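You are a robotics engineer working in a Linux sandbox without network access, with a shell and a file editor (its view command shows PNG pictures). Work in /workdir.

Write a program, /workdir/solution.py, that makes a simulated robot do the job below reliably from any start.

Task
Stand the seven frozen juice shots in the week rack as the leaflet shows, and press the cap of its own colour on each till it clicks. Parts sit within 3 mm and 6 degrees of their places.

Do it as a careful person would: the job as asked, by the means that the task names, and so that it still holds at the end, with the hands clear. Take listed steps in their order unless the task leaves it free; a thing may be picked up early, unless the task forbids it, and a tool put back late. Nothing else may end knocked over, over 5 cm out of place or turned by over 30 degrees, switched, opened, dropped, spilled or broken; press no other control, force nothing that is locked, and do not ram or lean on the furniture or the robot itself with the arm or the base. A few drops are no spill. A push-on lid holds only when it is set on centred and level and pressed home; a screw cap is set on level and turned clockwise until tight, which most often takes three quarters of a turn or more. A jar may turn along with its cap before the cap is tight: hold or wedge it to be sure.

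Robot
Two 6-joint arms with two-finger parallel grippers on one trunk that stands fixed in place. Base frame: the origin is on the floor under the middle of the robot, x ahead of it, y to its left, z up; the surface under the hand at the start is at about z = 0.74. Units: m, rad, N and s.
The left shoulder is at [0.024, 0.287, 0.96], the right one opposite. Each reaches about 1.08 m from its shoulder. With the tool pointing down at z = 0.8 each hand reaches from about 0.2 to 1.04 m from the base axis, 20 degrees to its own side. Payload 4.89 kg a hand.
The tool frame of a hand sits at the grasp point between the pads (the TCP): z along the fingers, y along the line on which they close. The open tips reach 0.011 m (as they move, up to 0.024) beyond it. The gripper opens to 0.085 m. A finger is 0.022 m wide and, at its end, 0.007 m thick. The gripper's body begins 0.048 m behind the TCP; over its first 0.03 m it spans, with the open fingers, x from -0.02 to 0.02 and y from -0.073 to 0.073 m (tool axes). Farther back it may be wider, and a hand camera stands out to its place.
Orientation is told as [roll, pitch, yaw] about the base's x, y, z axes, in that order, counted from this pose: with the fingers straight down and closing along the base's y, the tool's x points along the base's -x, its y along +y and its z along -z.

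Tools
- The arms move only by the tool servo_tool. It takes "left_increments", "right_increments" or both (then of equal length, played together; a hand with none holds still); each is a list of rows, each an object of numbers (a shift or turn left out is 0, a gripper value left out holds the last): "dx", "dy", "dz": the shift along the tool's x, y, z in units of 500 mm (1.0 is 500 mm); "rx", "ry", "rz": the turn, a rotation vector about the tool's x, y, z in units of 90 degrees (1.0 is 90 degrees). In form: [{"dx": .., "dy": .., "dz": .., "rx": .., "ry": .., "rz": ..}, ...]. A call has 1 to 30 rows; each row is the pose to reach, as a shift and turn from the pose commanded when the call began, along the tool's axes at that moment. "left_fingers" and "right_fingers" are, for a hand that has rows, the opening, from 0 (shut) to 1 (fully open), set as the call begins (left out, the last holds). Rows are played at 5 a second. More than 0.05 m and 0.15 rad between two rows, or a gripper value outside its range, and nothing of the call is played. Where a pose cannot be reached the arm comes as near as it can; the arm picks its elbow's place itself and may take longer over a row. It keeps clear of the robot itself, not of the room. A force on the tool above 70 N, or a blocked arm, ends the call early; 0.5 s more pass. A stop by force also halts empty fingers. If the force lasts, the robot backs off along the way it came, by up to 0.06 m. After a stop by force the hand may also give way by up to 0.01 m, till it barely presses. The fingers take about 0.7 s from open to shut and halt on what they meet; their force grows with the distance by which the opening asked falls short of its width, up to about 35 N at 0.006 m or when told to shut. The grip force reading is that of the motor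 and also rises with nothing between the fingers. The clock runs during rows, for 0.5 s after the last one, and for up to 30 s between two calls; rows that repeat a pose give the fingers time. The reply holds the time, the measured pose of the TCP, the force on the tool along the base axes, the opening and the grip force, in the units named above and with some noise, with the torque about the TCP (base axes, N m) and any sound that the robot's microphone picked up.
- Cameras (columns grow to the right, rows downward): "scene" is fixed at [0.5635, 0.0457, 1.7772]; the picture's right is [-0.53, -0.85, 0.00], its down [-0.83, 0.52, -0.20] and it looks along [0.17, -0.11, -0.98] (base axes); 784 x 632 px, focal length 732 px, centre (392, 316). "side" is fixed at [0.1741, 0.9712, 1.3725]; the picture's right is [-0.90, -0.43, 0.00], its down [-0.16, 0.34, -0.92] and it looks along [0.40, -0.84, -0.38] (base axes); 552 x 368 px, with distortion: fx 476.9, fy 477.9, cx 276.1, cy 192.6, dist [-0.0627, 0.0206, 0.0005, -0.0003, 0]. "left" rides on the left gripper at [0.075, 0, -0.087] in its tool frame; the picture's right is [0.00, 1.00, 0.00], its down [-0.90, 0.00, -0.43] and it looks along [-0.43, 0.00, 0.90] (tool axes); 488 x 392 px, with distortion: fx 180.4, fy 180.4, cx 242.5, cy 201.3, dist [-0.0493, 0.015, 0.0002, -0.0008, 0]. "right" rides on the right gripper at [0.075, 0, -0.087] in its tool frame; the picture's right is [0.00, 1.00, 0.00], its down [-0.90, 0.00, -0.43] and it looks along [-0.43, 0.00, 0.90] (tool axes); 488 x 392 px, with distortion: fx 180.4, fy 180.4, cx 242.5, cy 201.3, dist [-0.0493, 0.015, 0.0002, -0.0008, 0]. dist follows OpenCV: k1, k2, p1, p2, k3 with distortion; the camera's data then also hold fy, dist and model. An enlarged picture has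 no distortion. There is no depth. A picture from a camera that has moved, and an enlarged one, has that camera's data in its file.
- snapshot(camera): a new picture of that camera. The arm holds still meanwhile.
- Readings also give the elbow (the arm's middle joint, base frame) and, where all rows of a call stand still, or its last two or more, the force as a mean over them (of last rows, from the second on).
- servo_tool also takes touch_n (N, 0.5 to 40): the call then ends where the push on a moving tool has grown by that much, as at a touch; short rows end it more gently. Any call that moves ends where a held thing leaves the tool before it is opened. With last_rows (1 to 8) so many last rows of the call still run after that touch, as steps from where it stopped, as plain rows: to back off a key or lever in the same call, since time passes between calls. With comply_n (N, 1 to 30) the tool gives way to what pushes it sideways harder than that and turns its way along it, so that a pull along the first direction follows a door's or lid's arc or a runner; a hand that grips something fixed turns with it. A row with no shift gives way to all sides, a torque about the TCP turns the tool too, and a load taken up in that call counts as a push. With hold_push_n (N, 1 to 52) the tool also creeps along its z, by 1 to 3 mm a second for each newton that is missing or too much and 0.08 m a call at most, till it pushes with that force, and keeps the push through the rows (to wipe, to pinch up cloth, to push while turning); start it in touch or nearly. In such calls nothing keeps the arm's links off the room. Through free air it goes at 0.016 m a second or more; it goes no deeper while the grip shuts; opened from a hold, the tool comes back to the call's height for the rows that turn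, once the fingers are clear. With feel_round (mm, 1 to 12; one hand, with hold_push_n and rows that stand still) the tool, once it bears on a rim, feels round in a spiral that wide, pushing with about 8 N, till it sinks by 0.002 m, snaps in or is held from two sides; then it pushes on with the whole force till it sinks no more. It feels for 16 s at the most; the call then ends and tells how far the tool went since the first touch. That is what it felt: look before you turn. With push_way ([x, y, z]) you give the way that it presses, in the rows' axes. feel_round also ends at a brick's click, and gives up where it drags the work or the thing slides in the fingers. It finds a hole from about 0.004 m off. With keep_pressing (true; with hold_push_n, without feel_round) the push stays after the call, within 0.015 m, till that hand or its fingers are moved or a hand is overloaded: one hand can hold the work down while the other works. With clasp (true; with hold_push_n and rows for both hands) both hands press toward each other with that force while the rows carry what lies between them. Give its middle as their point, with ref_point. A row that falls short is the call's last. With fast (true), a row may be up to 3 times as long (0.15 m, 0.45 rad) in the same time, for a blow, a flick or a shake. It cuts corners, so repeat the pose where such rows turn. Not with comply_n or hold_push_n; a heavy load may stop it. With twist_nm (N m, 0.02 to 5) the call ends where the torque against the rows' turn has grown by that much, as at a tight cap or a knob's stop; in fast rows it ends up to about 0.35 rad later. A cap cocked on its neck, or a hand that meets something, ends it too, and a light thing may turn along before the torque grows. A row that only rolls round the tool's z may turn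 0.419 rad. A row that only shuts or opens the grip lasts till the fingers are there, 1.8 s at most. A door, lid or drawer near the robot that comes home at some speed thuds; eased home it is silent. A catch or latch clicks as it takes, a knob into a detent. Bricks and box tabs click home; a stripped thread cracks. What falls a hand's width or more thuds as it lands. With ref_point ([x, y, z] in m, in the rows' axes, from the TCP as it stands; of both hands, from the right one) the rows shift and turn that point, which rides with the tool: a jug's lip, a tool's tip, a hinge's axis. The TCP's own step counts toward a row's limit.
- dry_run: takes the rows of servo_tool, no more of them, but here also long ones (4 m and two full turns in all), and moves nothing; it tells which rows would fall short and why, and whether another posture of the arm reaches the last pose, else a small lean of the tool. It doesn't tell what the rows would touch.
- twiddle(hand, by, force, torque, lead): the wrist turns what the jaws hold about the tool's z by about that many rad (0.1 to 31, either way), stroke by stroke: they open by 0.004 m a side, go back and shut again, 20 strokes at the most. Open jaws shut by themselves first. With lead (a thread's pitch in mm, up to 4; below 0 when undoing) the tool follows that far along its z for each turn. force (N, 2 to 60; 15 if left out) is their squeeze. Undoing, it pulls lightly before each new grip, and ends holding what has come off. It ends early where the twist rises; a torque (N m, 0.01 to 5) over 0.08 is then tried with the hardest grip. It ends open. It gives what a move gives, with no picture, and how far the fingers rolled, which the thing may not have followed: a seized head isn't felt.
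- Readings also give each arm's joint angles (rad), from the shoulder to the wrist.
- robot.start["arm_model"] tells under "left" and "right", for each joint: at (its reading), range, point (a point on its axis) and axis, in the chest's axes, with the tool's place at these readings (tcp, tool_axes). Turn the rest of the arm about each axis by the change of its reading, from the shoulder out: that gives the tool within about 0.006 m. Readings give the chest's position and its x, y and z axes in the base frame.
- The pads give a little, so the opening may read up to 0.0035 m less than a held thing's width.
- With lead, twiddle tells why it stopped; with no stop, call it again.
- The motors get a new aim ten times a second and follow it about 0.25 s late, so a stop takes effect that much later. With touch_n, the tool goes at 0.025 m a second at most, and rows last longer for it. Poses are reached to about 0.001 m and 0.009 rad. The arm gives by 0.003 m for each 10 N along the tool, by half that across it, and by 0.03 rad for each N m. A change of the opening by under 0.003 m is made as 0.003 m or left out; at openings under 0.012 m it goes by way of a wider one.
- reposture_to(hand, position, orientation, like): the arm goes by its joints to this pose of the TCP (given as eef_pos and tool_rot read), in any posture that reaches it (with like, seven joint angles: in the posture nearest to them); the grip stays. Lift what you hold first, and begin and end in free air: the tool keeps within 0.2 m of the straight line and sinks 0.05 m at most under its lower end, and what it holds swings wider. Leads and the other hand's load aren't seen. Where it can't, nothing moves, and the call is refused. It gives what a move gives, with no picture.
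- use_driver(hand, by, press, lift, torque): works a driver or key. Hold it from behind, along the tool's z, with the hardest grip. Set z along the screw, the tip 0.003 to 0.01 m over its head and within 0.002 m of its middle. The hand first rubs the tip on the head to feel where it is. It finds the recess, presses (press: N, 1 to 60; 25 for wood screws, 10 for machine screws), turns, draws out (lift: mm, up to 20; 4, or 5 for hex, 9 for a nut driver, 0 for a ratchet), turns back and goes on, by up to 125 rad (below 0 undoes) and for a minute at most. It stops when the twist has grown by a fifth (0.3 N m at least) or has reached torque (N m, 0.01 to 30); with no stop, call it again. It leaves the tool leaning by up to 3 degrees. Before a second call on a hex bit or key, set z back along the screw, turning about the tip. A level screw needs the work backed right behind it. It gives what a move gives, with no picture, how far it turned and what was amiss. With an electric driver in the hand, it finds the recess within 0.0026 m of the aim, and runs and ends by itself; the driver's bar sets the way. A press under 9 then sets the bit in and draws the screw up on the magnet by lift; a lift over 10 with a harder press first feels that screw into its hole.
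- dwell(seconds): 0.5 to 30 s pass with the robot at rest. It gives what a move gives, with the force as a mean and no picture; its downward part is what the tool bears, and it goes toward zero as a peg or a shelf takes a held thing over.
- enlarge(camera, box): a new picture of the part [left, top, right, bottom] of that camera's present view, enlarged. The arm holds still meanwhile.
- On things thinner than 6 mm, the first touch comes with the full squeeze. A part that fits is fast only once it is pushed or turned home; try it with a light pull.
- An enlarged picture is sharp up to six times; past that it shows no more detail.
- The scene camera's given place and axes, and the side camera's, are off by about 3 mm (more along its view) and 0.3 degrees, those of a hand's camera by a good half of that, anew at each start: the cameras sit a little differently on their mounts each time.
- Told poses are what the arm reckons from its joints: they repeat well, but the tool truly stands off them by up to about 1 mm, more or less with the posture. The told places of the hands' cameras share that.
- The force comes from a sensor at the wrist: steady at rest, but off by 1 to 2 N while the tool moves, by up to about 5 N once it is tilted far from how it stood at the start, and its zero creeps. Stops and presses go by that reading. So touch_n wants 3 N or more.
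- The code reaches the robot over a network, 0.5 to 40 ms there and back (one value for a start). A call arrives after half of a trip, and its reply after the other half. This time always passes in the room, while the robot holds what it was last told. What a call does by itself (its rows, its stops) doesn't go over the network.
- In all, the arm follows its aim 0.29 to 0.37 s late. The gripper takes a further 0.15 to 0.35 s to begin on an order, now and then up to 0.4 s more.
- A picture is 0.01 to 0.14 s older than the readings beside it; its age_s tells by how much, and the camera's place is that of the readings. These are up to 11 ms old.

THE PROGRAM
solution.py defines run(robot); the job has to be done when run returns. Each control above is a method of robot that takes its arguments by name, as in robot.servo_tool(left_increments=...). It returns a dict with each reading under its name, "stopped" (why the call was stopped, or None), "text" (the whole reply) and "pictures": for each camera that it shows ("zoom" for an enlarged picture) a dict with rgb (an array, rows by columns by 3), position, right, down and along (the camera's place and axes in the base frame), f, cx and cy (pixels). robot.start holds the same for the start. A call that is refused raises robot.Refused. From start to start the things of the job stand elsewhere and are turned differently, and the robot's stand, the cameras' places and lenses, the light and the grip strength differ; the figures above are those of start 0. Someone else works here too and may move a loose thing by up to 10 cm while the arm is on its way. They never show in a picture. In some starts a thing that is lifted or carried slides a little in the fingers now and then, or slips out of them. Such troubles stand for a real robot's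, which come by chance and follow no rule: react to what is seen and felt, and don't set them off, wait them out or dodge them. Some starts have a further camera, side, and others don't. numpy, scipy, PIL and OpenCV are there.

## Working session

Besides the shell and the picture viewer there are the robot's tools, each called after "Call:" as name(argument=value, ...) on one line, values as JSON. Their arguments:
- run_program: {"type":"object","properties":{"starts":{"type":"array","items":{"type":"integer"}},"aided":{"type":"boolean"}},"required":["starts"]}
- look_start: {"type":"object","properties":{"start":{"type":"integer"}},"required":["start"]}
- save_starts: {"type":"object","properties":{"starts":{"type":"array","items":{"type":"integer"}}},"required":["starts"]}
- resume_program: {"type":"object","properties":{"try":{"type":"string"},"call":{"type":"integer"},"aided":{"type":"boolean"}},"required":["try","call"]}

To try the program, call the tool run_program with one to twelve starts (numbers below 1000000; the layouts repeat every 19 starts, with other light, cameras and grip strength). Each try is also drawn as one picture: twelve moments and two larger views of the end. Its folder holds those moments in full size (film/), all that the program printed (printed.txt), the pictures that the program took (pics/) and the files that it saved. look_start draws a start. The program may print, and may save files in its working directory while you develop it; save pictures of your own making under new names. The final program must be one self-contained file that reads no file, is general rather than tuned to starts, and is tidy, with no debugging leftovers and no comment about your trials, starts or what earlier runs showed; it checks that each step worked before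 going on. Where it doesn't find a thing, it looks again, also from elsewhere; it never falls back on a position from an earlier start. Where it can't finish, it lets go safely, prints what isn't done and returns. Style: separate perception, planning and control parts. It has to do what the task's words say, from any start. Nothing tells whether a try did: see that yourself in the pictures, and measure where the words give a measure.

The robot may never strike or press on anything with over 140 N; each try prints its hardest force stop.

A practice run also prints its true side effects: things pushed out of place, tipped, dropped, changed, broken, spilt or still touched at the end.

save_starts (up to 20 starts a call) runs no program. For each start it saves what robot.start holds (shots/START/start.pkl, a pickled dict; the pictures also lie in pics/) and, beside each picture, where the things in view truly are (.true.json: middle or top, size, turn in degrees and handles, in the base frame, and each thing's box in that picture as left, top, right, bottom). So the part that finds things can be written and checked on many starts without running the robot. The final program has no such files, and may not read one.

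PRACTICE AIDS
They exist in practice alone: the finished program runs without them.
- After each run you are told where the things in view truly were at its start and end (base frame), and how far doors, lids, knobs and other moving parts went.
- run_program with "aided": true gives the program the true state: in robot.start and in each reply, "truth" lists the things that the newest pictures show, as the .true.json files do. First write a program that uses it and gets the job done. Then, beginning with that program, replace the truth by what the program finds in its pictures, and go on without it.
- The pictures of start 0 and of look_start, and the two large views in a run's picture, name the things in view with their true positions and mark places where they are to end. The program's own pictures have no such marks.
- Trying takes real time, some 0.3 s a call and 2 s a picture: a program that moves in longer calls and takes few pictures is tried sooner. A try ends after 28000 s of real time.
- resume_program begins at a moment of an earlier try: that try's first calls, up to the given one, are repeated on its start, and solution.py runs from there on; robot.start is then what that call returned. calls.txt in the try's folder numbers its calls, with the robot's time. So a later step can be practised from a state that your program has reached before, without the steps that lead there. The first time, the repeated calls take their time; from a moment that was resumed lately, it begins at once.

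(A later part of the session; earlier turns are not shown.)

View /workdir/v/m0.png

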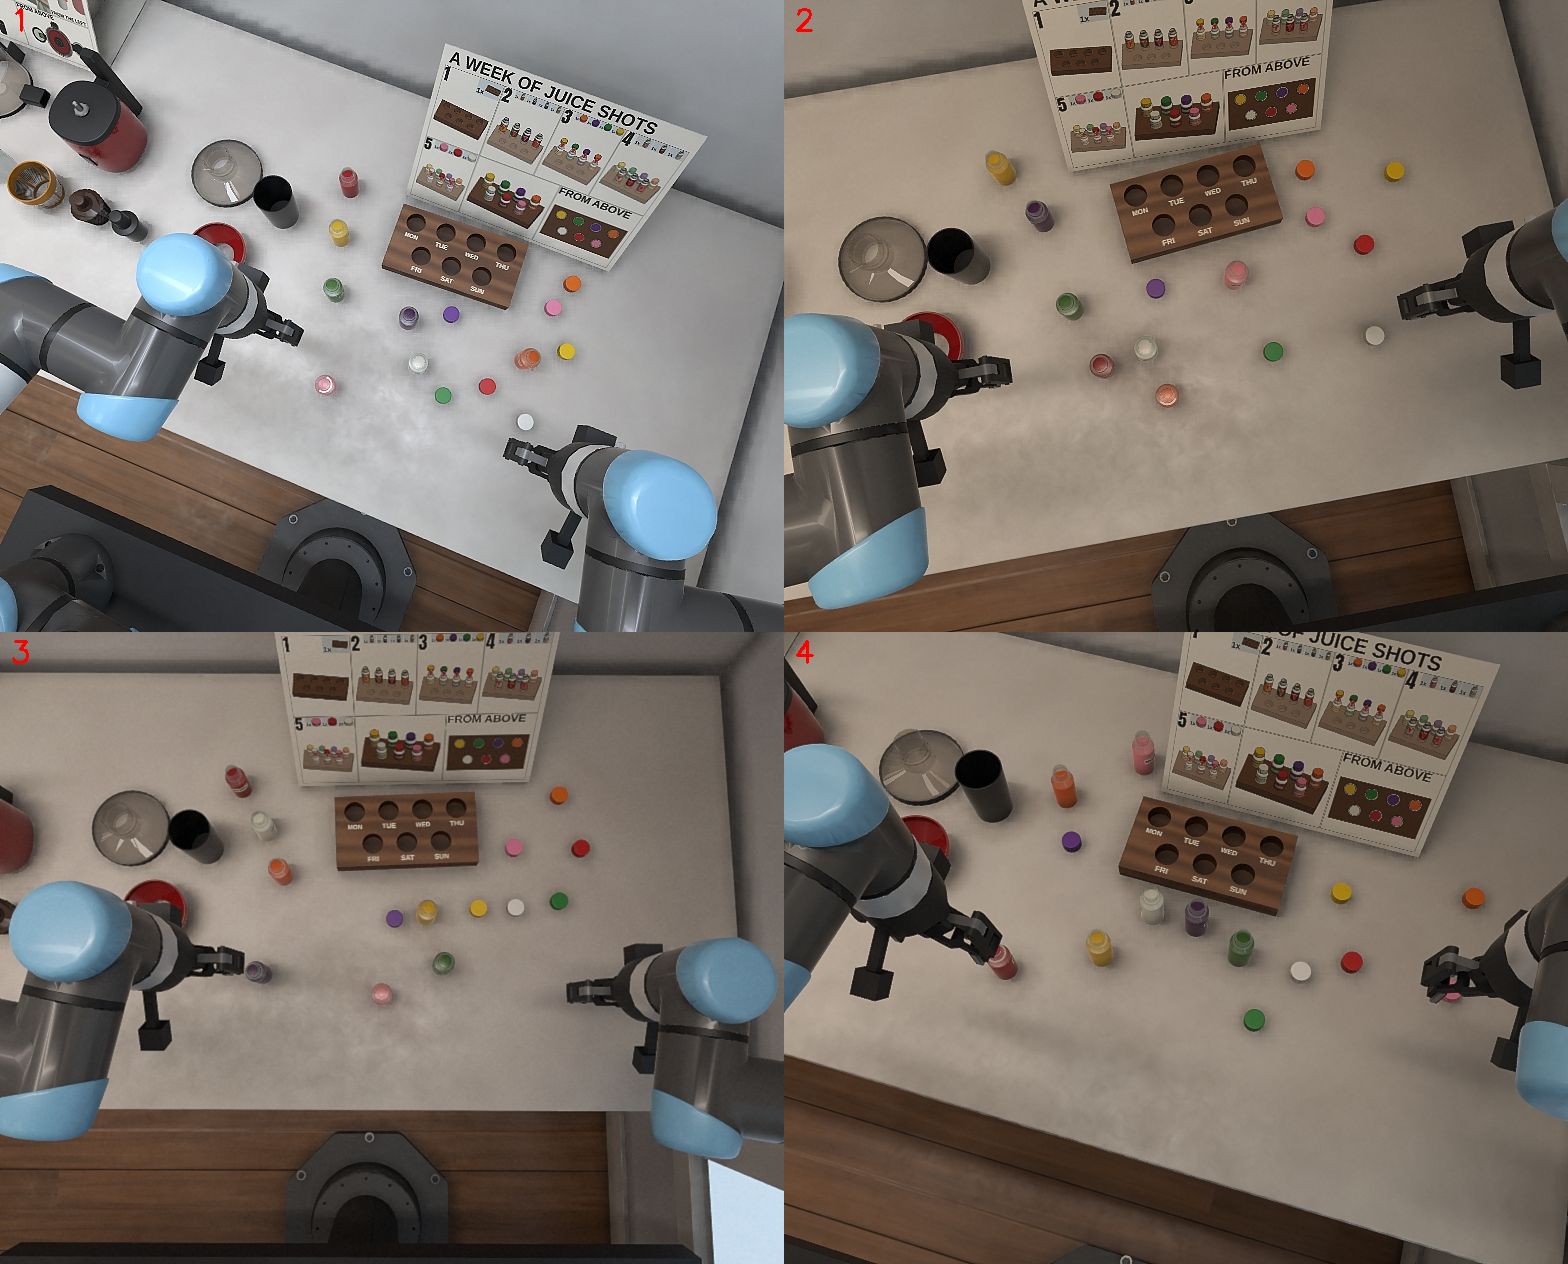

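View /workdir/v/m1.png

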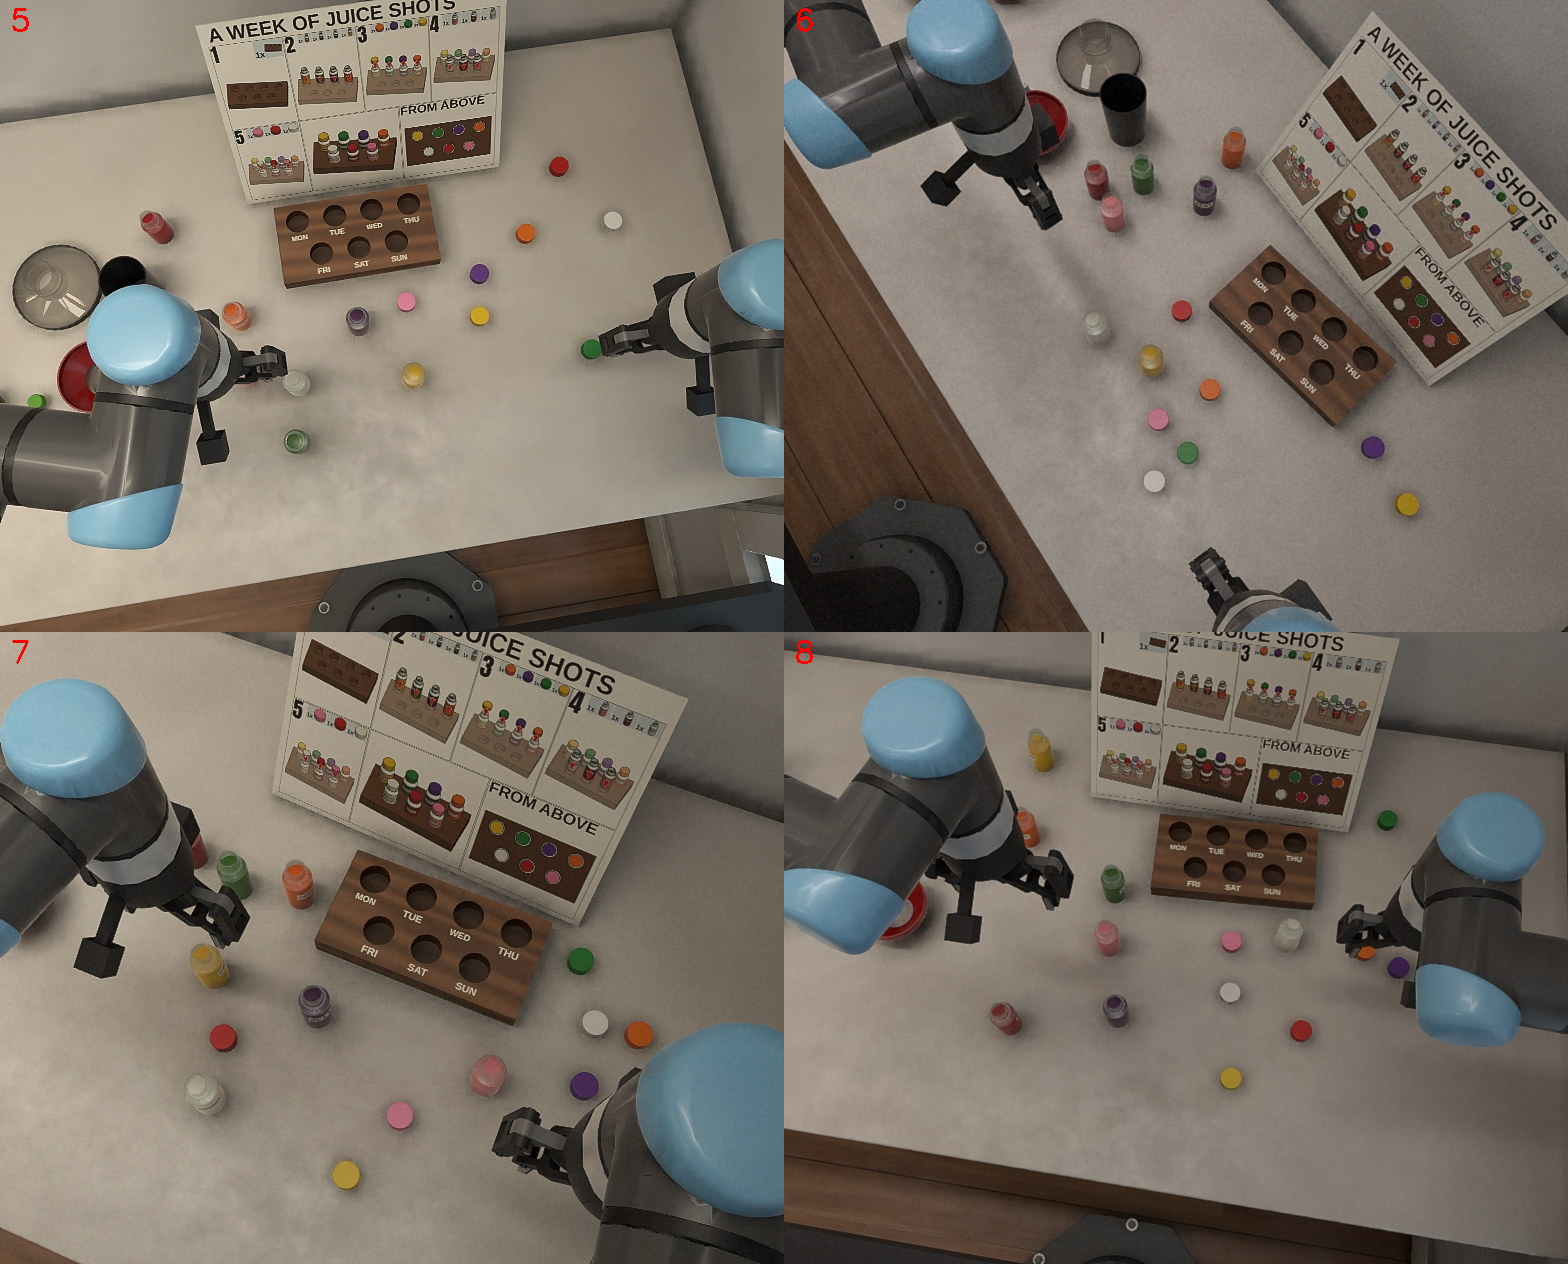

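View /workdir/v/m2.png

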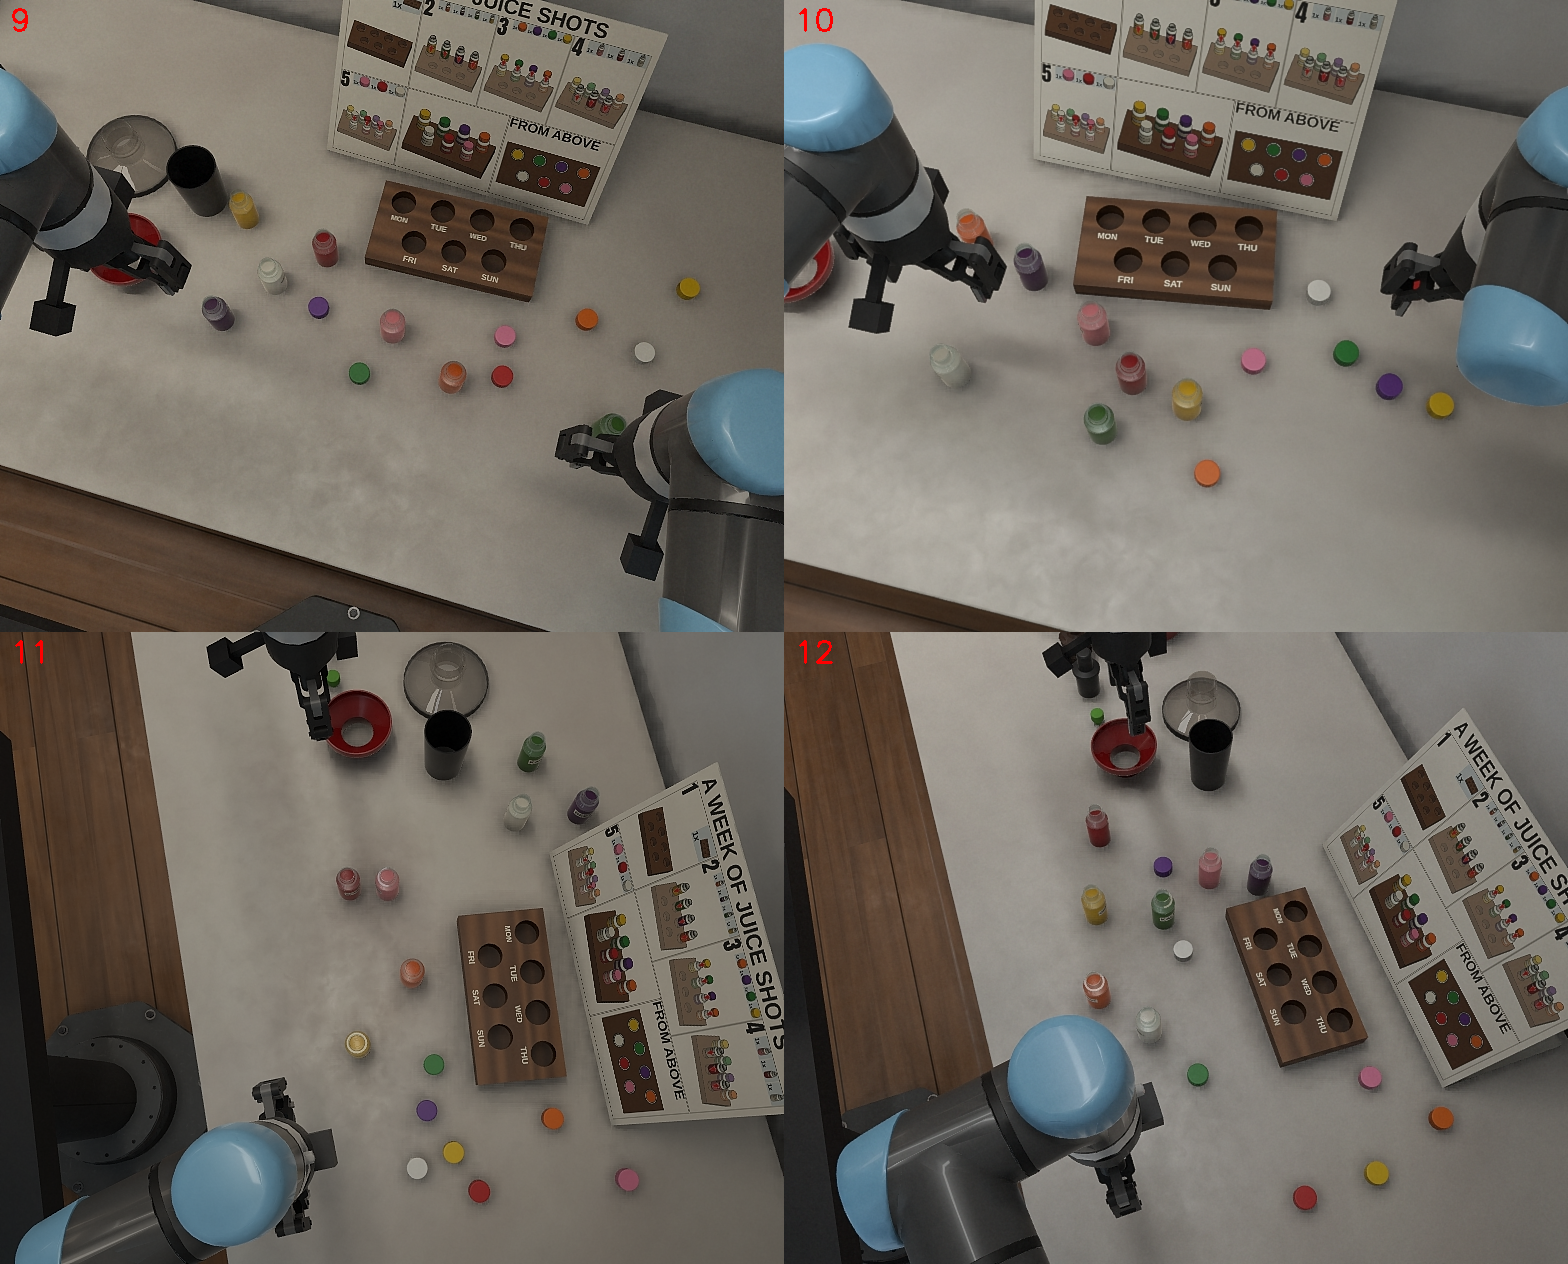

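View /workdir/v/m3.png

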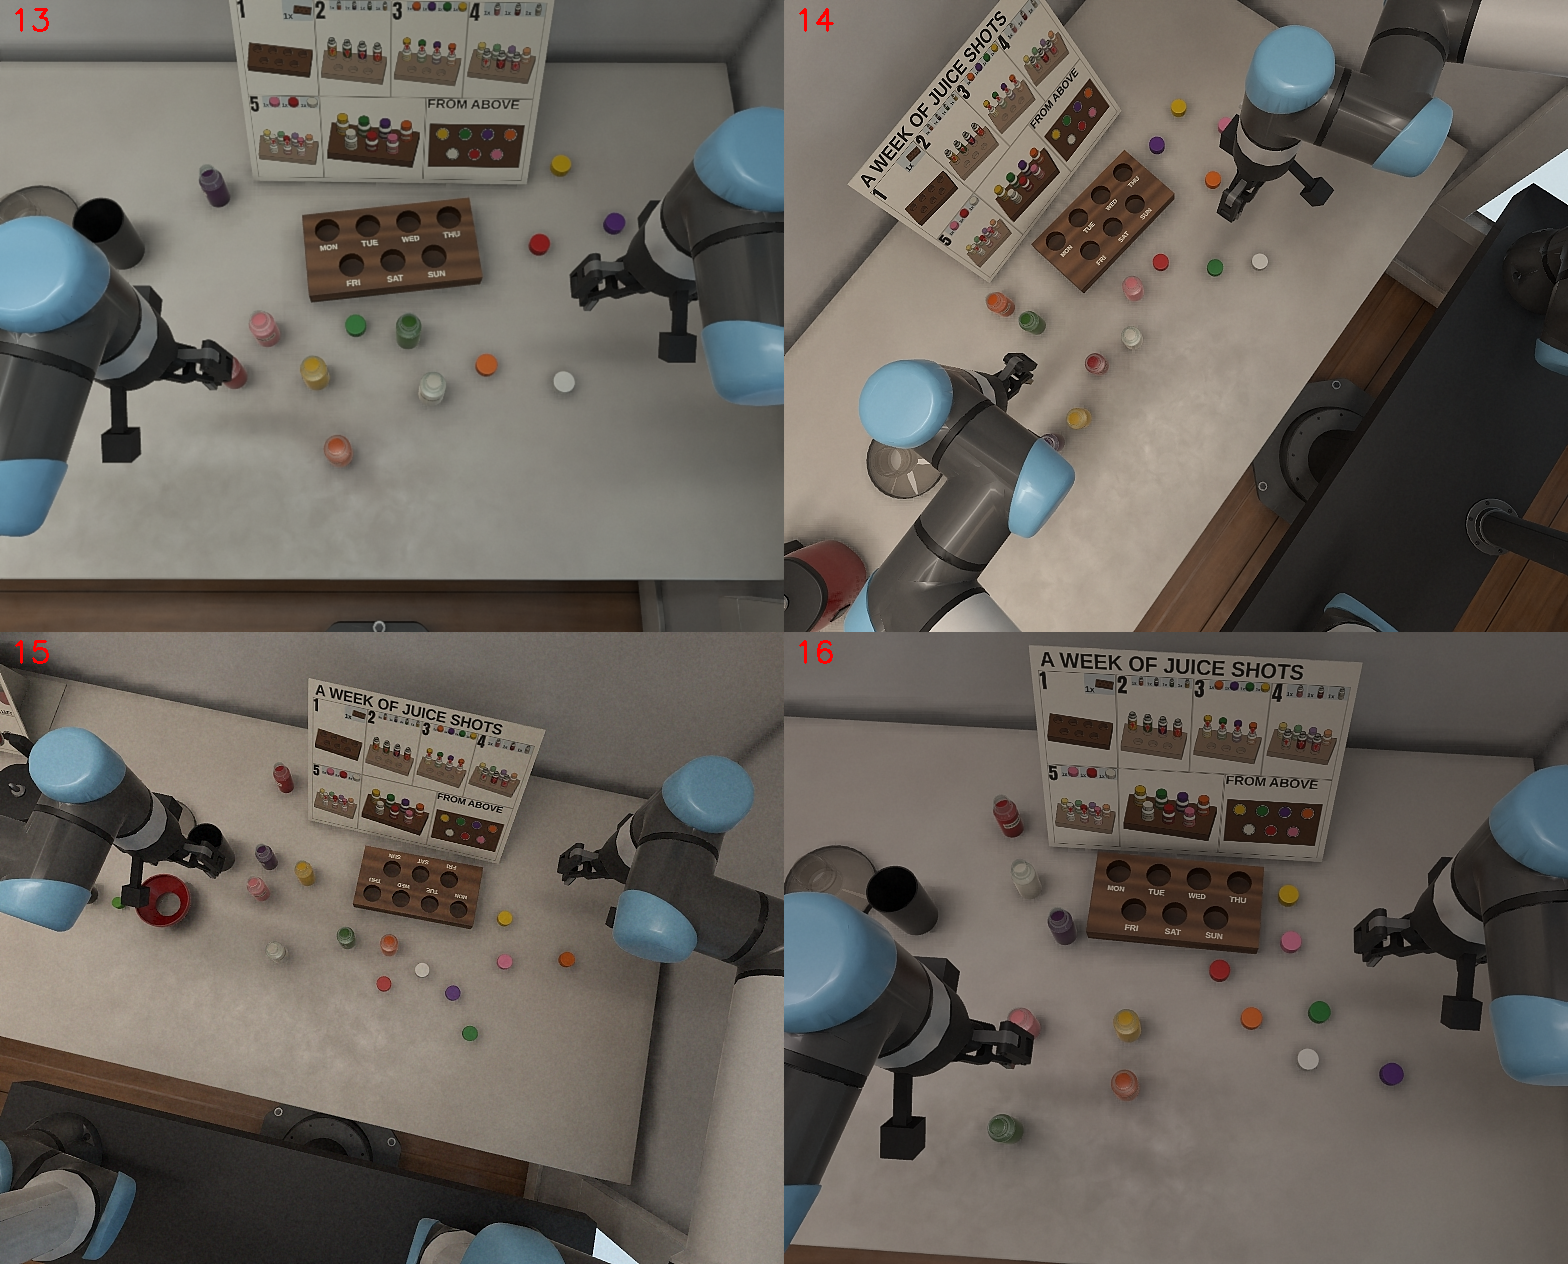

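```bash
cd /workdir; python3 -c "
import json,glob,numpy as np,pickle
allb=[];allc=[]
for i in range(19):
    T={}
    for f in glob.glob(f'shots/{i}/pics/*.true.json'):
        for t in json.load(open(f))['things']: T[t['name']]=t
    r=T['week rack']
    b=np.array([t['centre'] for n,t in T.items() if 'shot bottle' in n]);c=np.array([t['centre'] for n,t in T.items() if 'bottle cap' in n])
    a=np.vstack([b,c])[:,:2]
    d=np.linalg.norm(a[:,None]-a[None],axis=2)+np.eye(len(a))
    s=pickle.load(open(f'shots/{i}/start.pkl','rb'))
    print(i,r['centre'],r['yaw'],r['size'],len(b),len(c),'b',b.min(0)[:2],b.max(0)[:2],'c',c.min(0)[:2],c.max(0)[:2],'dmin %.3f'%d.min(),[ (n,t['centre']) for n,t in T.items() if 'bottle' not in n and 'rack' not in n], max(t['tilt'] for t in T.values()), s['left_eef_pos'],s['right_eef_pos'], s['pictures']['left']['f'],s['pictures']['left']['rgb'].shape,s['chest position'])
"
```

```text
0 [0.853, -0.083, 0.755] -86.0 [0.25, 0.128, 0.03] 7 7 b [ 0.556 -0.068] [0.918 0.238] c [ 0.538 -0.327] [ 0.898 -0.163] dmin 0.061 [('hopper', [0.715, 0.39, 0.766])] 0 [0.5393, 0.1534, 1.0513] [0.5609, -0.2354, 1.0508] 180.4 (392, 488, 3) [-0.0001, -0.0001, 0.9599]
1 [0.831, 0.026, 0.755] -87.0 [0.25, 0.128, 0.03] 7 7 b [ 0.514 -0.165] [0.886 0.266] c [ 0.578 -0.232] [ 0.866 -0.008] dmin 0.060 [('hopper', [0.665, 0.44, 0.766])] 0 [0.559, 0.2504, 1.0031] [0.5278, -0.19, 1.0478] 180.4 (392, 488, 3) [-0.0001, 0.0002, 0.9601]
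2 [0.825, -0.004, 0.755] -84.0 [0.25, 0.128, 0.03] 7 7 b [ 0.53  -0.043] [0.931 0.293] c [ 0.567 -0.332] [0.852 0.083] dmin 0.070 [('hopper', [0.665, 0.44, 0.766])] 0 [0.5734, 0.3173, 1.0745] [0.5664, -0.2291, 1.0897] 180.4 (392, 488, 3) [-0.0, 0.0001, 0.9602]
3 [0.868, -0.09, 0.755] -87.0 [0.25, 0.128, 0.03] 7 7 b [ 0.576 -0.153] [0.952 0.209] c [ 0.711 -0.403] [ 0.939 -0.07 ] dmin 0.055 [('hopper', [0.715, 0.34, 0.766])] 0 [0.5928, 0.1772, 1.0793] [0.5657, -0.3608, 0.9926] 180.4 (392, 488, 3) [-0.0001, 0.0002, 0.9601]
4 [0.843, 0.013, 0.755] -91.0 [0.25, 0.128, 0.03] 7 7 b [ 0.586 -0.073] [0.98 0.26] c [ 0.609 -0.394] [0.888 0.226] dmin 0.068 [('hopper', [0.715, 0.44, 0.766])] 0 [0.5122, 0.2275, 1.0527] [0.6121, -0.3338, 1.0272] 180.4 (392, 488, 3) [0.0002, -0.0001, 0.96]
5 [0.781, -0.029, 0.755] -89.0 [0.25, 0.128, 0.03] 7 7 b [ 0.472 -0.08 ] [0.839 0.283] c [ 0.542 -0.443] [ 0.851 -0.09 ] dmin 0.069 [('pulp cup', [0.74, 0.318, 0.793])] 0 [0.5419, 0.1441, 1.0312] [0.5118, -0.3604, 0.9904] 180.4 (392, 488, 3) [0.0, 0.0001, 0.96]
6 [0.904, -0.112, 0.755] -81.0 [0.25, 0.128, 0.03] 7 7 b [ 0.664 -0.023] [0.997 0.255] c [ 0.61  -0.386] [0.887 0.018] dmin 0.059 [('hopper', [0.765, 0.39, 0.766])] 0 [0.6735, 0.186, 0.9899] [0.6009, -0.3348, 1.0738] 180.4 (392, 488, 3) [0.0, 0.0001, 0.96]
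7 [0.762, -0.048, 0.755] -91.0 [0.25, 0.128, 0.03] 7 7 b [ 0.488 -0.165] [0.754 0.267] c [ 0.469 -0.31 ] [0.8   0.129] dmin 0.051 [('pulp cup', [0.74, 0.368, 0.793])] 0 [0.6017, 0.15, 0.9901] [0.5024, -0.2491, 1.089] 180.4 (392, 488, 3) [-0.0, 0.0, 0.9602]
8 [0.782, -0.107, 0.755] -87.0 [0.25, 0.128, 0.03] 7 7 b [ 0.476 -0.202] [0.92  0.231] c [ 0.446 -0.372] [ 0.898 -0.12 ] dmin 0.057 [('pulp cup', [0.74, 0.318, 0.793])] 0 [0.5459, 0.1279, 1.0763] [0.5765, -0.3021, 0.9875] 180.4 (392, 488, 3) [0.0002, -0.0, 0.96]
9 [0.823, -0.018, 0.755] -88.0 [0.25, 0.128, 0.03] 7 7 b [ 0.605 -0.287] [0.776 0.299] c [ 0.59  -0.366] [0.846 0.15 ] dmin 0.059 [('hopper', [0.665, 0.44, 0.766])] 0 [0.5589, 0.2823, 1.0935] [0.5069, -0.2391, 1.067] 180.4 (392, 488, 3) [0.0002, 0.0, 0.9599]
10 [0.803, -0.075, 0.755] -82.0 [0.25, 0.128, 0.03] 7 7 b [ 0.556 -0.134] [0.759 0.18 ] c [ 0.533 -0.431] [ 0.827 -0.175] dmin 0.064 [('pulp cup', [0.79, 0.318, 0.793])] 0 [0.6076, 0.115, 0.9869] [0.6827, -0.3682, 0.9945] 180.4 (392, 488, 3) [-0.0, 0.0001, 0.96]
11 [0.853, -0.021, 0.755] -96.0 [0.25, 0.128, 0.03] 7 7 b [ 0.619 -0.047] [1.03  0.342] c [ 0.667 -0.31 ] [ 0.955 -0.096] dmin 0.056 [('hopper', [0.715, 0.44, 0.766])] 0 [0.6557, 0.3339, 1.0589] [0.5369, -0.1595, 1.0379] 180.4 (392, 488, 3) [-0.0, 0.0001, 0.9601]
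12 [0.836, -0.017, 0.755] -92.0 [0.25, 0.128, 0.03] 7 7 b [ 0.553 -0.03 ] [0.843 0.309] c [ 0.653 -0.315] [0.949 0.221] dmin 0.064 [('hopper', [0.715, 0.44, 0.766])] 0 [0.7051, 0.3455, 0.99] [0.5201, -0.2082, 1.0174] 180.4 (392, 488, 3) [0.0, 0.0, 0.96]
13 [0.788, -0.029, 0.755] -83.0 [0.25, 0.128, 0.03] 7 7 b [ 0.49  -0.085] [0.88  0.234] c [ 0.589 -0.379] [0.932 0.021] dmin 0.075 [('hopper', [0.665, 0.44, 0.766])] 0 [0.5254, 0.1939, 1.0329] [0.6134, -0.2819, 1.0253] 180.4 (392, 488, 3) [0.0, -0.0002, 0.96]
14 [0.757, -0.045, 0.755] -96.0 [0.25, 0.128, 0.03] 7 7 b [0.57  0.028] [0.807 0.33 ] c [ 0.478 -0.338] [ 0.783 -0.045] dmin 0.063 [('pulp cup', [0.74, 0.368, 0.793])] 0 [0.6317, 0.2888, 1.002] [0.5379, -0.157, 1.0195] 180.4 (392, 488, 3) [0.0001, 0.0, 0.9601]
15 [0.716, -0.106, 0.755] 92.0 [0.25, 0.128, 0.03] 7 7 b [ 0.515 -0.076] [0.884 0.226] c [ 0.445 -0.436] [ 0.692 -0.082] dmin 0.069 [('pulp cup', [0.69, 0.318, 0.793])] 0 [0.5736, 0.2347, 1.0768] [0.6799, -0.3724, 1.0785] 180.4 (392, 488, 3) [0.0, 0.0001, 0.9602]
16 [0.832, -0.016, 0.755] -92.0 [0.25, 0.128, 0.03] 7 7 b [0.49  0.035] [0.947 0.247] c [ 0.599 -0.329] [ 0.857 -0.085] dmin 0.071 [('hopper', [0.665, 0.44, 0.766])] 0 [0.536, 0.1625, 1.0898] [0.6683, -0.2706, 1.052] 180.4 (392, 488, 3) [0.0002, -0.0, 0.9601]
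17 [0.81, -0.02, 0.755] -90.0 [0.25, 0.128, 0.03] 7 7 b [ 0.571 -0.225] [0.851 0.295] c [ 0.601 -0.325] [0.792 0.074] dmin 0.064 [('hopper', [0.665, 0.44, 0.766])] 0 [0.5781, 0.3405, 1.0156] [0.6066, -0.2393, 1.0474] 180.4 (392, 488, 3) [0.0001, -0.0002, 0.9599]
18 [0.783, -0.02, 0.755] -93.0 [0.25, 0.128, 0.03] 7 7 b [ 0.45 -0.25] [0.937 0.29 ] c [ 0.501 -0.354] [0.763 0.044] dmin 0.086 [('pulp cup', [0.74, 0.368, 0.793])] 0 [0.6286, 0.2429, 1.0473] [0.6294, -0.2447, 1.0803] 180.4 (392, 488, 3) [0.0, -0.0001, 0.9599]
```

```bash
cd /workdir; cat > solution.py <<'EOF'
import numpy as np, cv2
def run(robot):
    print([a for a in dir(robot) if not a.startswith('_')])
    for name,cam,box in [('leaf','scene',[60,0,440,280]),('leafa','scene',[130,0,330,160]),('leafb','scene',[220,40,430,210]),('rack','scene',[250,150,470,340]),('bot','scene',[350,310,440,410]),('sb','side',[195,215,305,300]),('sc','side',[255,185,345,255]),('sl','side',[80,130,260,280])]:
        r=robot.enlarge(camera=cam,box=box)
        p=r['pictures']['zoom']
        print(name,{k:(v if k!='rgb' else v.shape) for k,v in p.items()}, list(r['pictures']), r.get('clock'))
    print(r['text'])
    print(r.get('truth'))
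EOF
```

```text
(no output)
```

Call:
run_program(starts=[0], aided=true)

```text
start 0: the program ran to its end; ended at 0 s after 8 calls; force stops 0; side effects: none; picture: runs/002_start0/film.png
truly, at the start (base frame, m): week rack middle [0.853, -0.083, 0.755], turned -86.0 degrees; ginger shot bottle middle [0.871, 0.202, 0.781], turned -126.0 degrees; kale shot bottle middle [0.556, 0.098, 0.781], turned -90.0 degrees; beet shot bottle middle [0.809, 0.238, 0.781], turned 179.0 degrees; carrot shot bottle middle [0.697, -0.068, 0.781], turned 145.0 degrees; coconut shot bottle middle [0.744, 0.137, 0.781], turned 68.0 degrees; berry shot bottle middle [0.666, -0.004, 0.781], turned -162.0 degrees; melon shot bottle middle [0.918, 0.114, 0.781], turned -171.0 degrees; yellow bottle cap middle [0.819, -0.267, 0.748], turned 35.0 degrees; green bottle cap middle [0.612, -0.176, 0.748], turned 57.0 degrees; purple bottle cap middle [0.733, -0.259, 0.748], turned -4.0 degrees; orange bottle cap middle [0.898, -0.272, 0.748], turned -6.0 degrees; white bottle cap middle [0.538, -0.17, 0.748], turned 129.0 degrees; red bottle cap middle [0.871, -0.327, 0.748], turned -95.0 degrees; pink bottle cap middle [0.733, -0.163, 0.748], turned -74.0 degrees; hopper middle [0.715, 0.39, 0.766], turned -90.0 degrees
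truly, at the end (base frame, m): week rack middle [0.853, -0.083, 0.755], turned -86.0 degrees; ginger shot bottle middle [0.871, 0.202, 0.781], turned -126.0 degrees; kale shot bottle middle [0.556, 0.098, 0.781], turned -90.0 degrees; beet shot bottle middle [0.809, 0.238, 0.781], turned 179.0 degrees; carrot shot bottle middle [0.697, -0.068, 0.781], turned 145.0 degrees; coconut shot bottle middle [0.744, 0.137, 0.781], turned 68.0 degrees; berry shot bottle middle [0.666, -0.004, 0.781], turned -162.0 degrees; melon shot bottle middle [0.918, 0.114, 0.781], turned -171.0 degrees; yellow bottle cap middle [0.819, -0.267, 0.748], turned 35.0 degrees; green bottle cap middle [0.612, -0.176, 0.748], turned 57.0 degrees; purple bottle cap middle [0.733, -0.259, 0.748], turned -4.0 degrees; orange bottle cap middle [0.898, -0.272, 0.748], turned -6.0 degrees; white bottle cap middle [0.538, -0.17, 0.748], turned 129.0 degrees; red bottle cap middle [0.871, -0.327, 0.748], turned -95.0 degrees; pink bottle cap middle [0.733, -0.163, 0.748], turned -74.0 degrees; hopper middle [0.715, 0.39, 0.766], turned -90.0 degrees
6 , -0.3809]), 'f': 1172.7, 'cx': 539.6, 'cy': 155.3, 'age_s': 0.082, 'rgb': (372, 552, 3)} ['zoom'] None
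2.46 times; it has an f, cx and cy of its own
[{'name': 'week rack', 'centre': [0.853, -0.083, 0.755], 'size': [0.25, 0.128, 0.03], 'yaw': -86.0, 'tilt': 0, 'foot_top_z': [0.74, 0.77]}, {'name': 'ginger shot bottle', 'centre': [0.871, 0.202, 0.781], 'size': [0.035, 0.035, 0.082], 'yaw': -126.0, 'tilt': 0, 'foot_top_z': [0.74, 0.822]}, {'name': 'kale shot bottle', 'centre': [0.556, 0.098, 0.781], 'size': [0.035, 0.035, 0.082], 'yaw': -90.0, 'tilt': 0, 'foot_top_z': [0.74, 0.822]}, {'name': 'beet shot bottle', 'centre': [0.809, 0.238, 0.781], 'size': [0.035, 0.035, 0.082], 'yaw': 179.0, 'tilt': 0, 'foot_top_z': [0.74, 0.822]}, {'name': 'carrot shot bottle', 'centre': [0.697, -0.068, 0.781], 'size': [0.035, 0.035, 0.082], 'yaw': 145.0, 'tilt': 0, 'foot_top_z': [0.74, 0.822]}, {'name': 'coconut shot bottle', 'centre': [0.744, 0.137, 0.781], 'size': [0.035, 0.035, 0.082], 'yaw': 68.0, 'tilt': 0, 'foot_top_z': [0.74, 0.822]}, {'name': 'berry shot bottle', 'centre': [0.666, -0.004, 0.781], 'size': [0.035, 0.035, 0.082], 'yaw': -162.0, 'tilt': 0, 'foot_top_z': [0.74, 0.822]}, {'name': 'melon shot bottle', 'centre': [0.918, 0.114, 0.781], 'size': [0.035, 0.035, 0.082], 'yaw': -171.0, 'tilt': 0, 'foot_top_z': [0.74, 0.822]}, {'name': 'yellow bottle cap', 'centre': [0.819, -0.267, 0.748], 'size': [0.03, 0.03, 0.016], 'yaw': 35.0, 'tilt': 0, 'foot_top_z': [0.74, 0.756]}, {'name': 'green bottle cap', 'centre': [0.612, -0.176, 0.748], 'size': [0.03, 0.03, 0.016], 'yaw': 57.0, 'tilt': 0, 'foot_top_z': [0.74, 0.756]}, {'name': 'purple bottle cap', 'centre': [0.733, -0.259, 0.748], 'size': [0.03, 0.03, 0.016], 'yaw': -4.0, 'tilt': 0, 'foot_top_z': [0.74, 0.756]}, {'name': 'orange bottle cap', 'centre': [0.898, -0.272, 0.748], 'size': [0.03, 0.03, 0.016], 'yaw': -6.0, 'tilt': 0, 'foot_top_z':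 [0.74, 0.756]}, {'name': 'white bottle cap', 'centre': [0.538, -0.17, 0.748], 'size': [0.03, 0.03, 0.016], 'yaw': 129.0, 'tilt': 0, 'foot_top_z': [0.74, 0.756]}, {'name': 'red bottle cap', 'centre': [0.871, -0.327, 0.748], 'size': [0.03, 0.03, 0.016], 'yaw': -95.0, 'tilt': 0, 'foot_top_z': [0.74, 0.756]}, {'name': 'pink bottle cap', 'centre': [0.733, -0.163, 0.748], 'size': [0.03, 0.03, 0.016], 'yaw': -74.0, 'tilt': 0, 'foot_top_z': [0.74, 0.756]}, {'name': 'hopper', 'centre': [0.715, 0.39, 0.766], 'size': [0.11, 0.11, 0.052], 'yaw': -90.0, 'tilt': 0, 'foot_top_z': [0.74, 0.792]}]
```

```bash
cd /workdir; ls runs/002_start0 runs/002_start0/pics; cut -c1-400 runs/002_start0/printed.txt | head -12; cat runs/002_start0/calls.txt
```

```text
runs/002_start0:
calls.txt
film
film.png
pics
printed.txt
solution.py

runs/002_start0/pics:
000_left.json
000_left.png
000_right.json
000_right.png
000_scene.json
000_scene.png
000_side.json
000_side.png
001_zoom.json
001_zoom.png
002_zoom.json
002_zoom.png
003_zoom.json
003_zoom.png
004_zoom.json
004_zoom.png
005_zoom.json
005_zoom.png
006_zoom.json
006_zoom.png
007_zoom.json
007_zoom.png
008_zoom.json
008_zoom.png
['Refused', 'start']
leaf {'position': array([0.5635, 0.0457, 1.7772]), 'right': array([-0.5315, -0.847 ,  0.    ]), 'down': array([-0.8293,  0.5204, -0.2038]), 'along': array([ 0.1726, -0.1083, -0.979 ]), 'f': 1509.3, 'cx': 685.0, 'cy': 652.0, 'age_s': 0.091, 'rgb': (632, 784, 3)} ['zoom'] None
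leafa {'position': array([0.5635, 0.0457, 1.7772]), 'right': array([-0.5315, -0.847 ,  0.    ]), 'down': array([-0.8293,  0.5204, -0.2038]), 'along': array([ 0.1726, -0.1083, -0.979 ]), 'f': 2867.7, 'cx': 1027.0, 'cy': 1238.7, 'age_s': 0.085, 'rgb': (632, 784, 3)} ['zoom'] None
leafb {'position': array([0.5635, 0.0457, 1.7772]), 'right': array([-0.5315, -0.847 ,  0.    ]), 'down': array([-0.8293,  0.5204, -0.2038]), 'along': array([ 0.1726, -0.1083, -0.979 ]), 'f': 2719.6, 'cx': 641.1, 'cy': 1026.1, 'age_s': 0.092, 'rgb': (632, 784, 3)} ['zoom'] None
rack {'position': array([0.5635, 0.0457, 1.7772]), 'right': array([-0.5315, -0.847 ,  0.    ]), 'down': array([-0.8293,  0.5204, -0.2038]), 'along': array([ 0.1726, -0.1083, -0.979 ]), 'f': 2433.4, 'cx': 498.4, 'cy': 552.2, 'age_s': 0.098, 'rgb': (632, 784, 3)} ['zoom'] None
bot {'position': array([0.5635, 0.0457, 1.7772]), 'right': array([-0.5315, -0.847 ,  0.    ]), 'down': array([-0.8293,  0.5204, -0.2038]), 'along': array([ 0.1726, -0.1083, -0.979 ]), 'f': 4623.4, 'cx': 373.0, 'cy': 37.9, 'age_s': 0.105, 'rgb': (632, 784, 3)} ['zoom'] None
sb {'position': array([0.1741, 0.9712, 1.3725]), 'right': array([-0.9041, -0.4272,  0.    ]), 'down': array([-0.1627,  0.3444, -0.9246]), 'along': array([ 0.395 , -0.836 , -0.3809]), 'f': 2081.6, 'cx': 390.4, 'cy': -97.7, 'age_s': 0.089, 'rgb': (372, 552, 3)} ['zoom'] None
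sc {'position': array([0.1741, 0.9712, 1.3725]), 'right': array([-0.9041, -0.4272,  0.    ]), 'down': array([-0.1627,  0.3444, -0.9246]), 'along': array([ 0.395 , -0.836 , -0.3809]), 'f': 2535.3, 'cx': 148.5, 'cy': 40.3, 'age_s': 0.086, 'rgb': (372, 552, 3)} ['zoom'] None
sl {'position': array([0.1741, 0.9712, 1.3725]), 'right': array([-0.9041, -0.4272,  0.    ]), 'down': array([-0.1627,  0.3444, -0.9246]), 'along': array([ 0.395 , -0.836 , -0.3809]), 'f': 1172.7, 'cx': 539.6, 'cy': 155.3, 'age_s': 0.082, 'rgb': (372, 552, 3)} ['zoom'] None
2.46 times; it has an f, cx and cy of its own
[{'name': 'week rack', 'centre': [0.853, -0.083, 0.755], 'size': [0.25, 0.128, 0.03], 'yaw': -86.0, 'tilt': 0, 'foot_top_z': [0.74, 0.77]}, {'name': 'ginger shot bottle', 'centre': [0.871, 0.202, 0.781], 'size': [0.035, 0.035, 0.082], 'yaw': -126.0, 'tilt': 0, 'foot_top_z': [0.74, 0.822]}, {'name': 'kale shot bottle', 'centre': [0.556, 0.098, 0.781], 'size': [0.035, 0.035, 0.082], 'yaw': -90.0, 't
1 0.1 s enlarge
2 0.1 s enlarge
3 0.2 s enlarge
4 0.2 s enlarge
5 0.2 s enlarge
6 0.3 s enlarge
7 0.3 s enlarge
8 0.3 s enlarge
```

View /workdir/runs/002_start0/film.png

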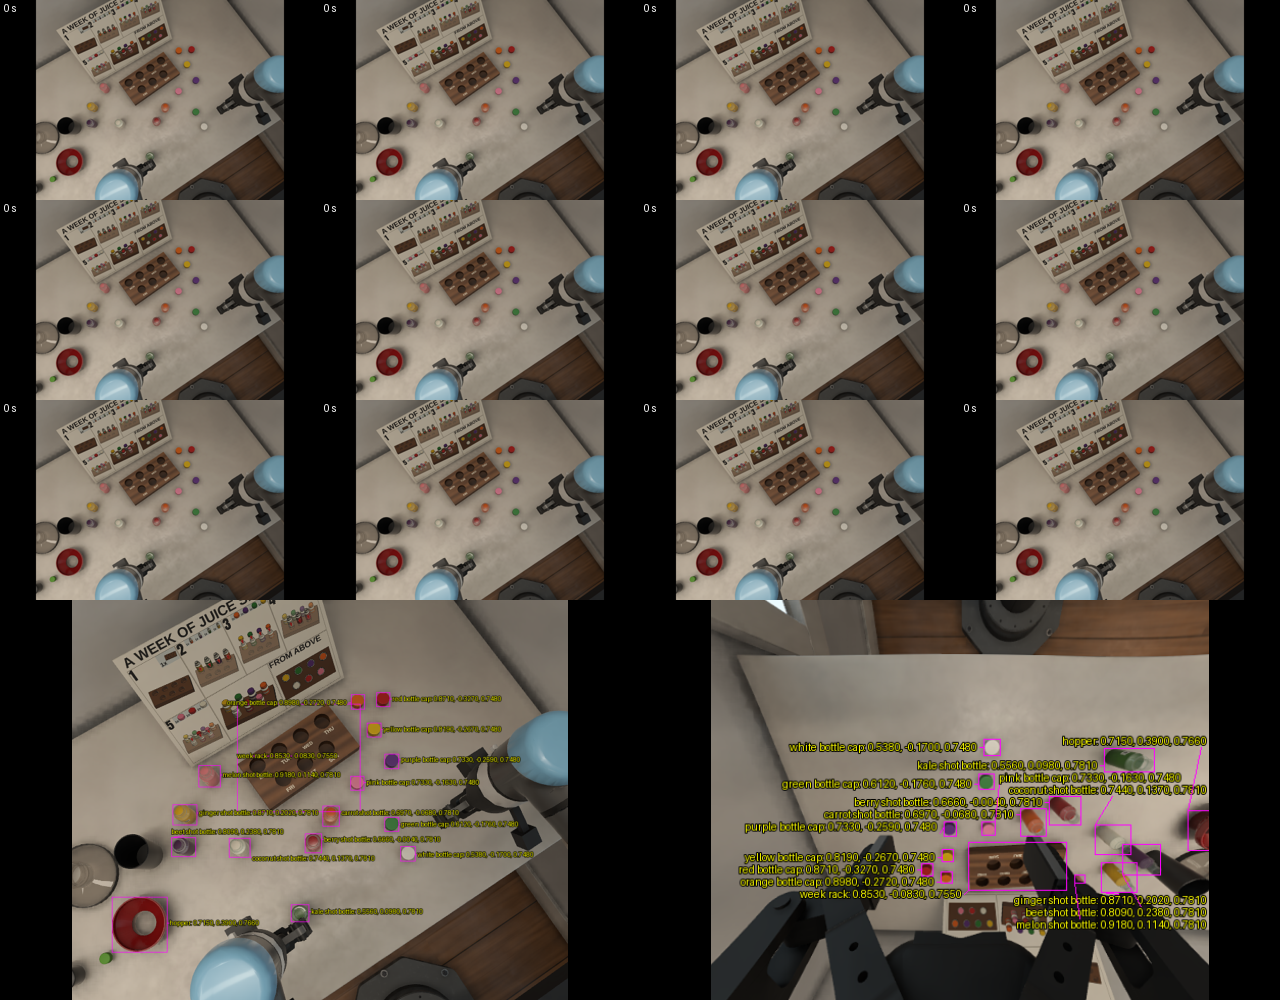

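```bash
cd /workdir; python3 -c "
import cv2,numpy as np
d='runs/002_start0/pics/'
a=[cv2.imread(d+f'00{i}_zoom.png') for i in range(1,9)]
cv2.imwrite('v/a.png',np.vstack([np.hstack([a[1],a[2]]),np.hstack([a[0],a[3]])]))
cv2.imwrite('v/b.png',np.hstack([a[4],cv2.resize(a[5],(938,632))]))
"
```

```text
(no output)
```

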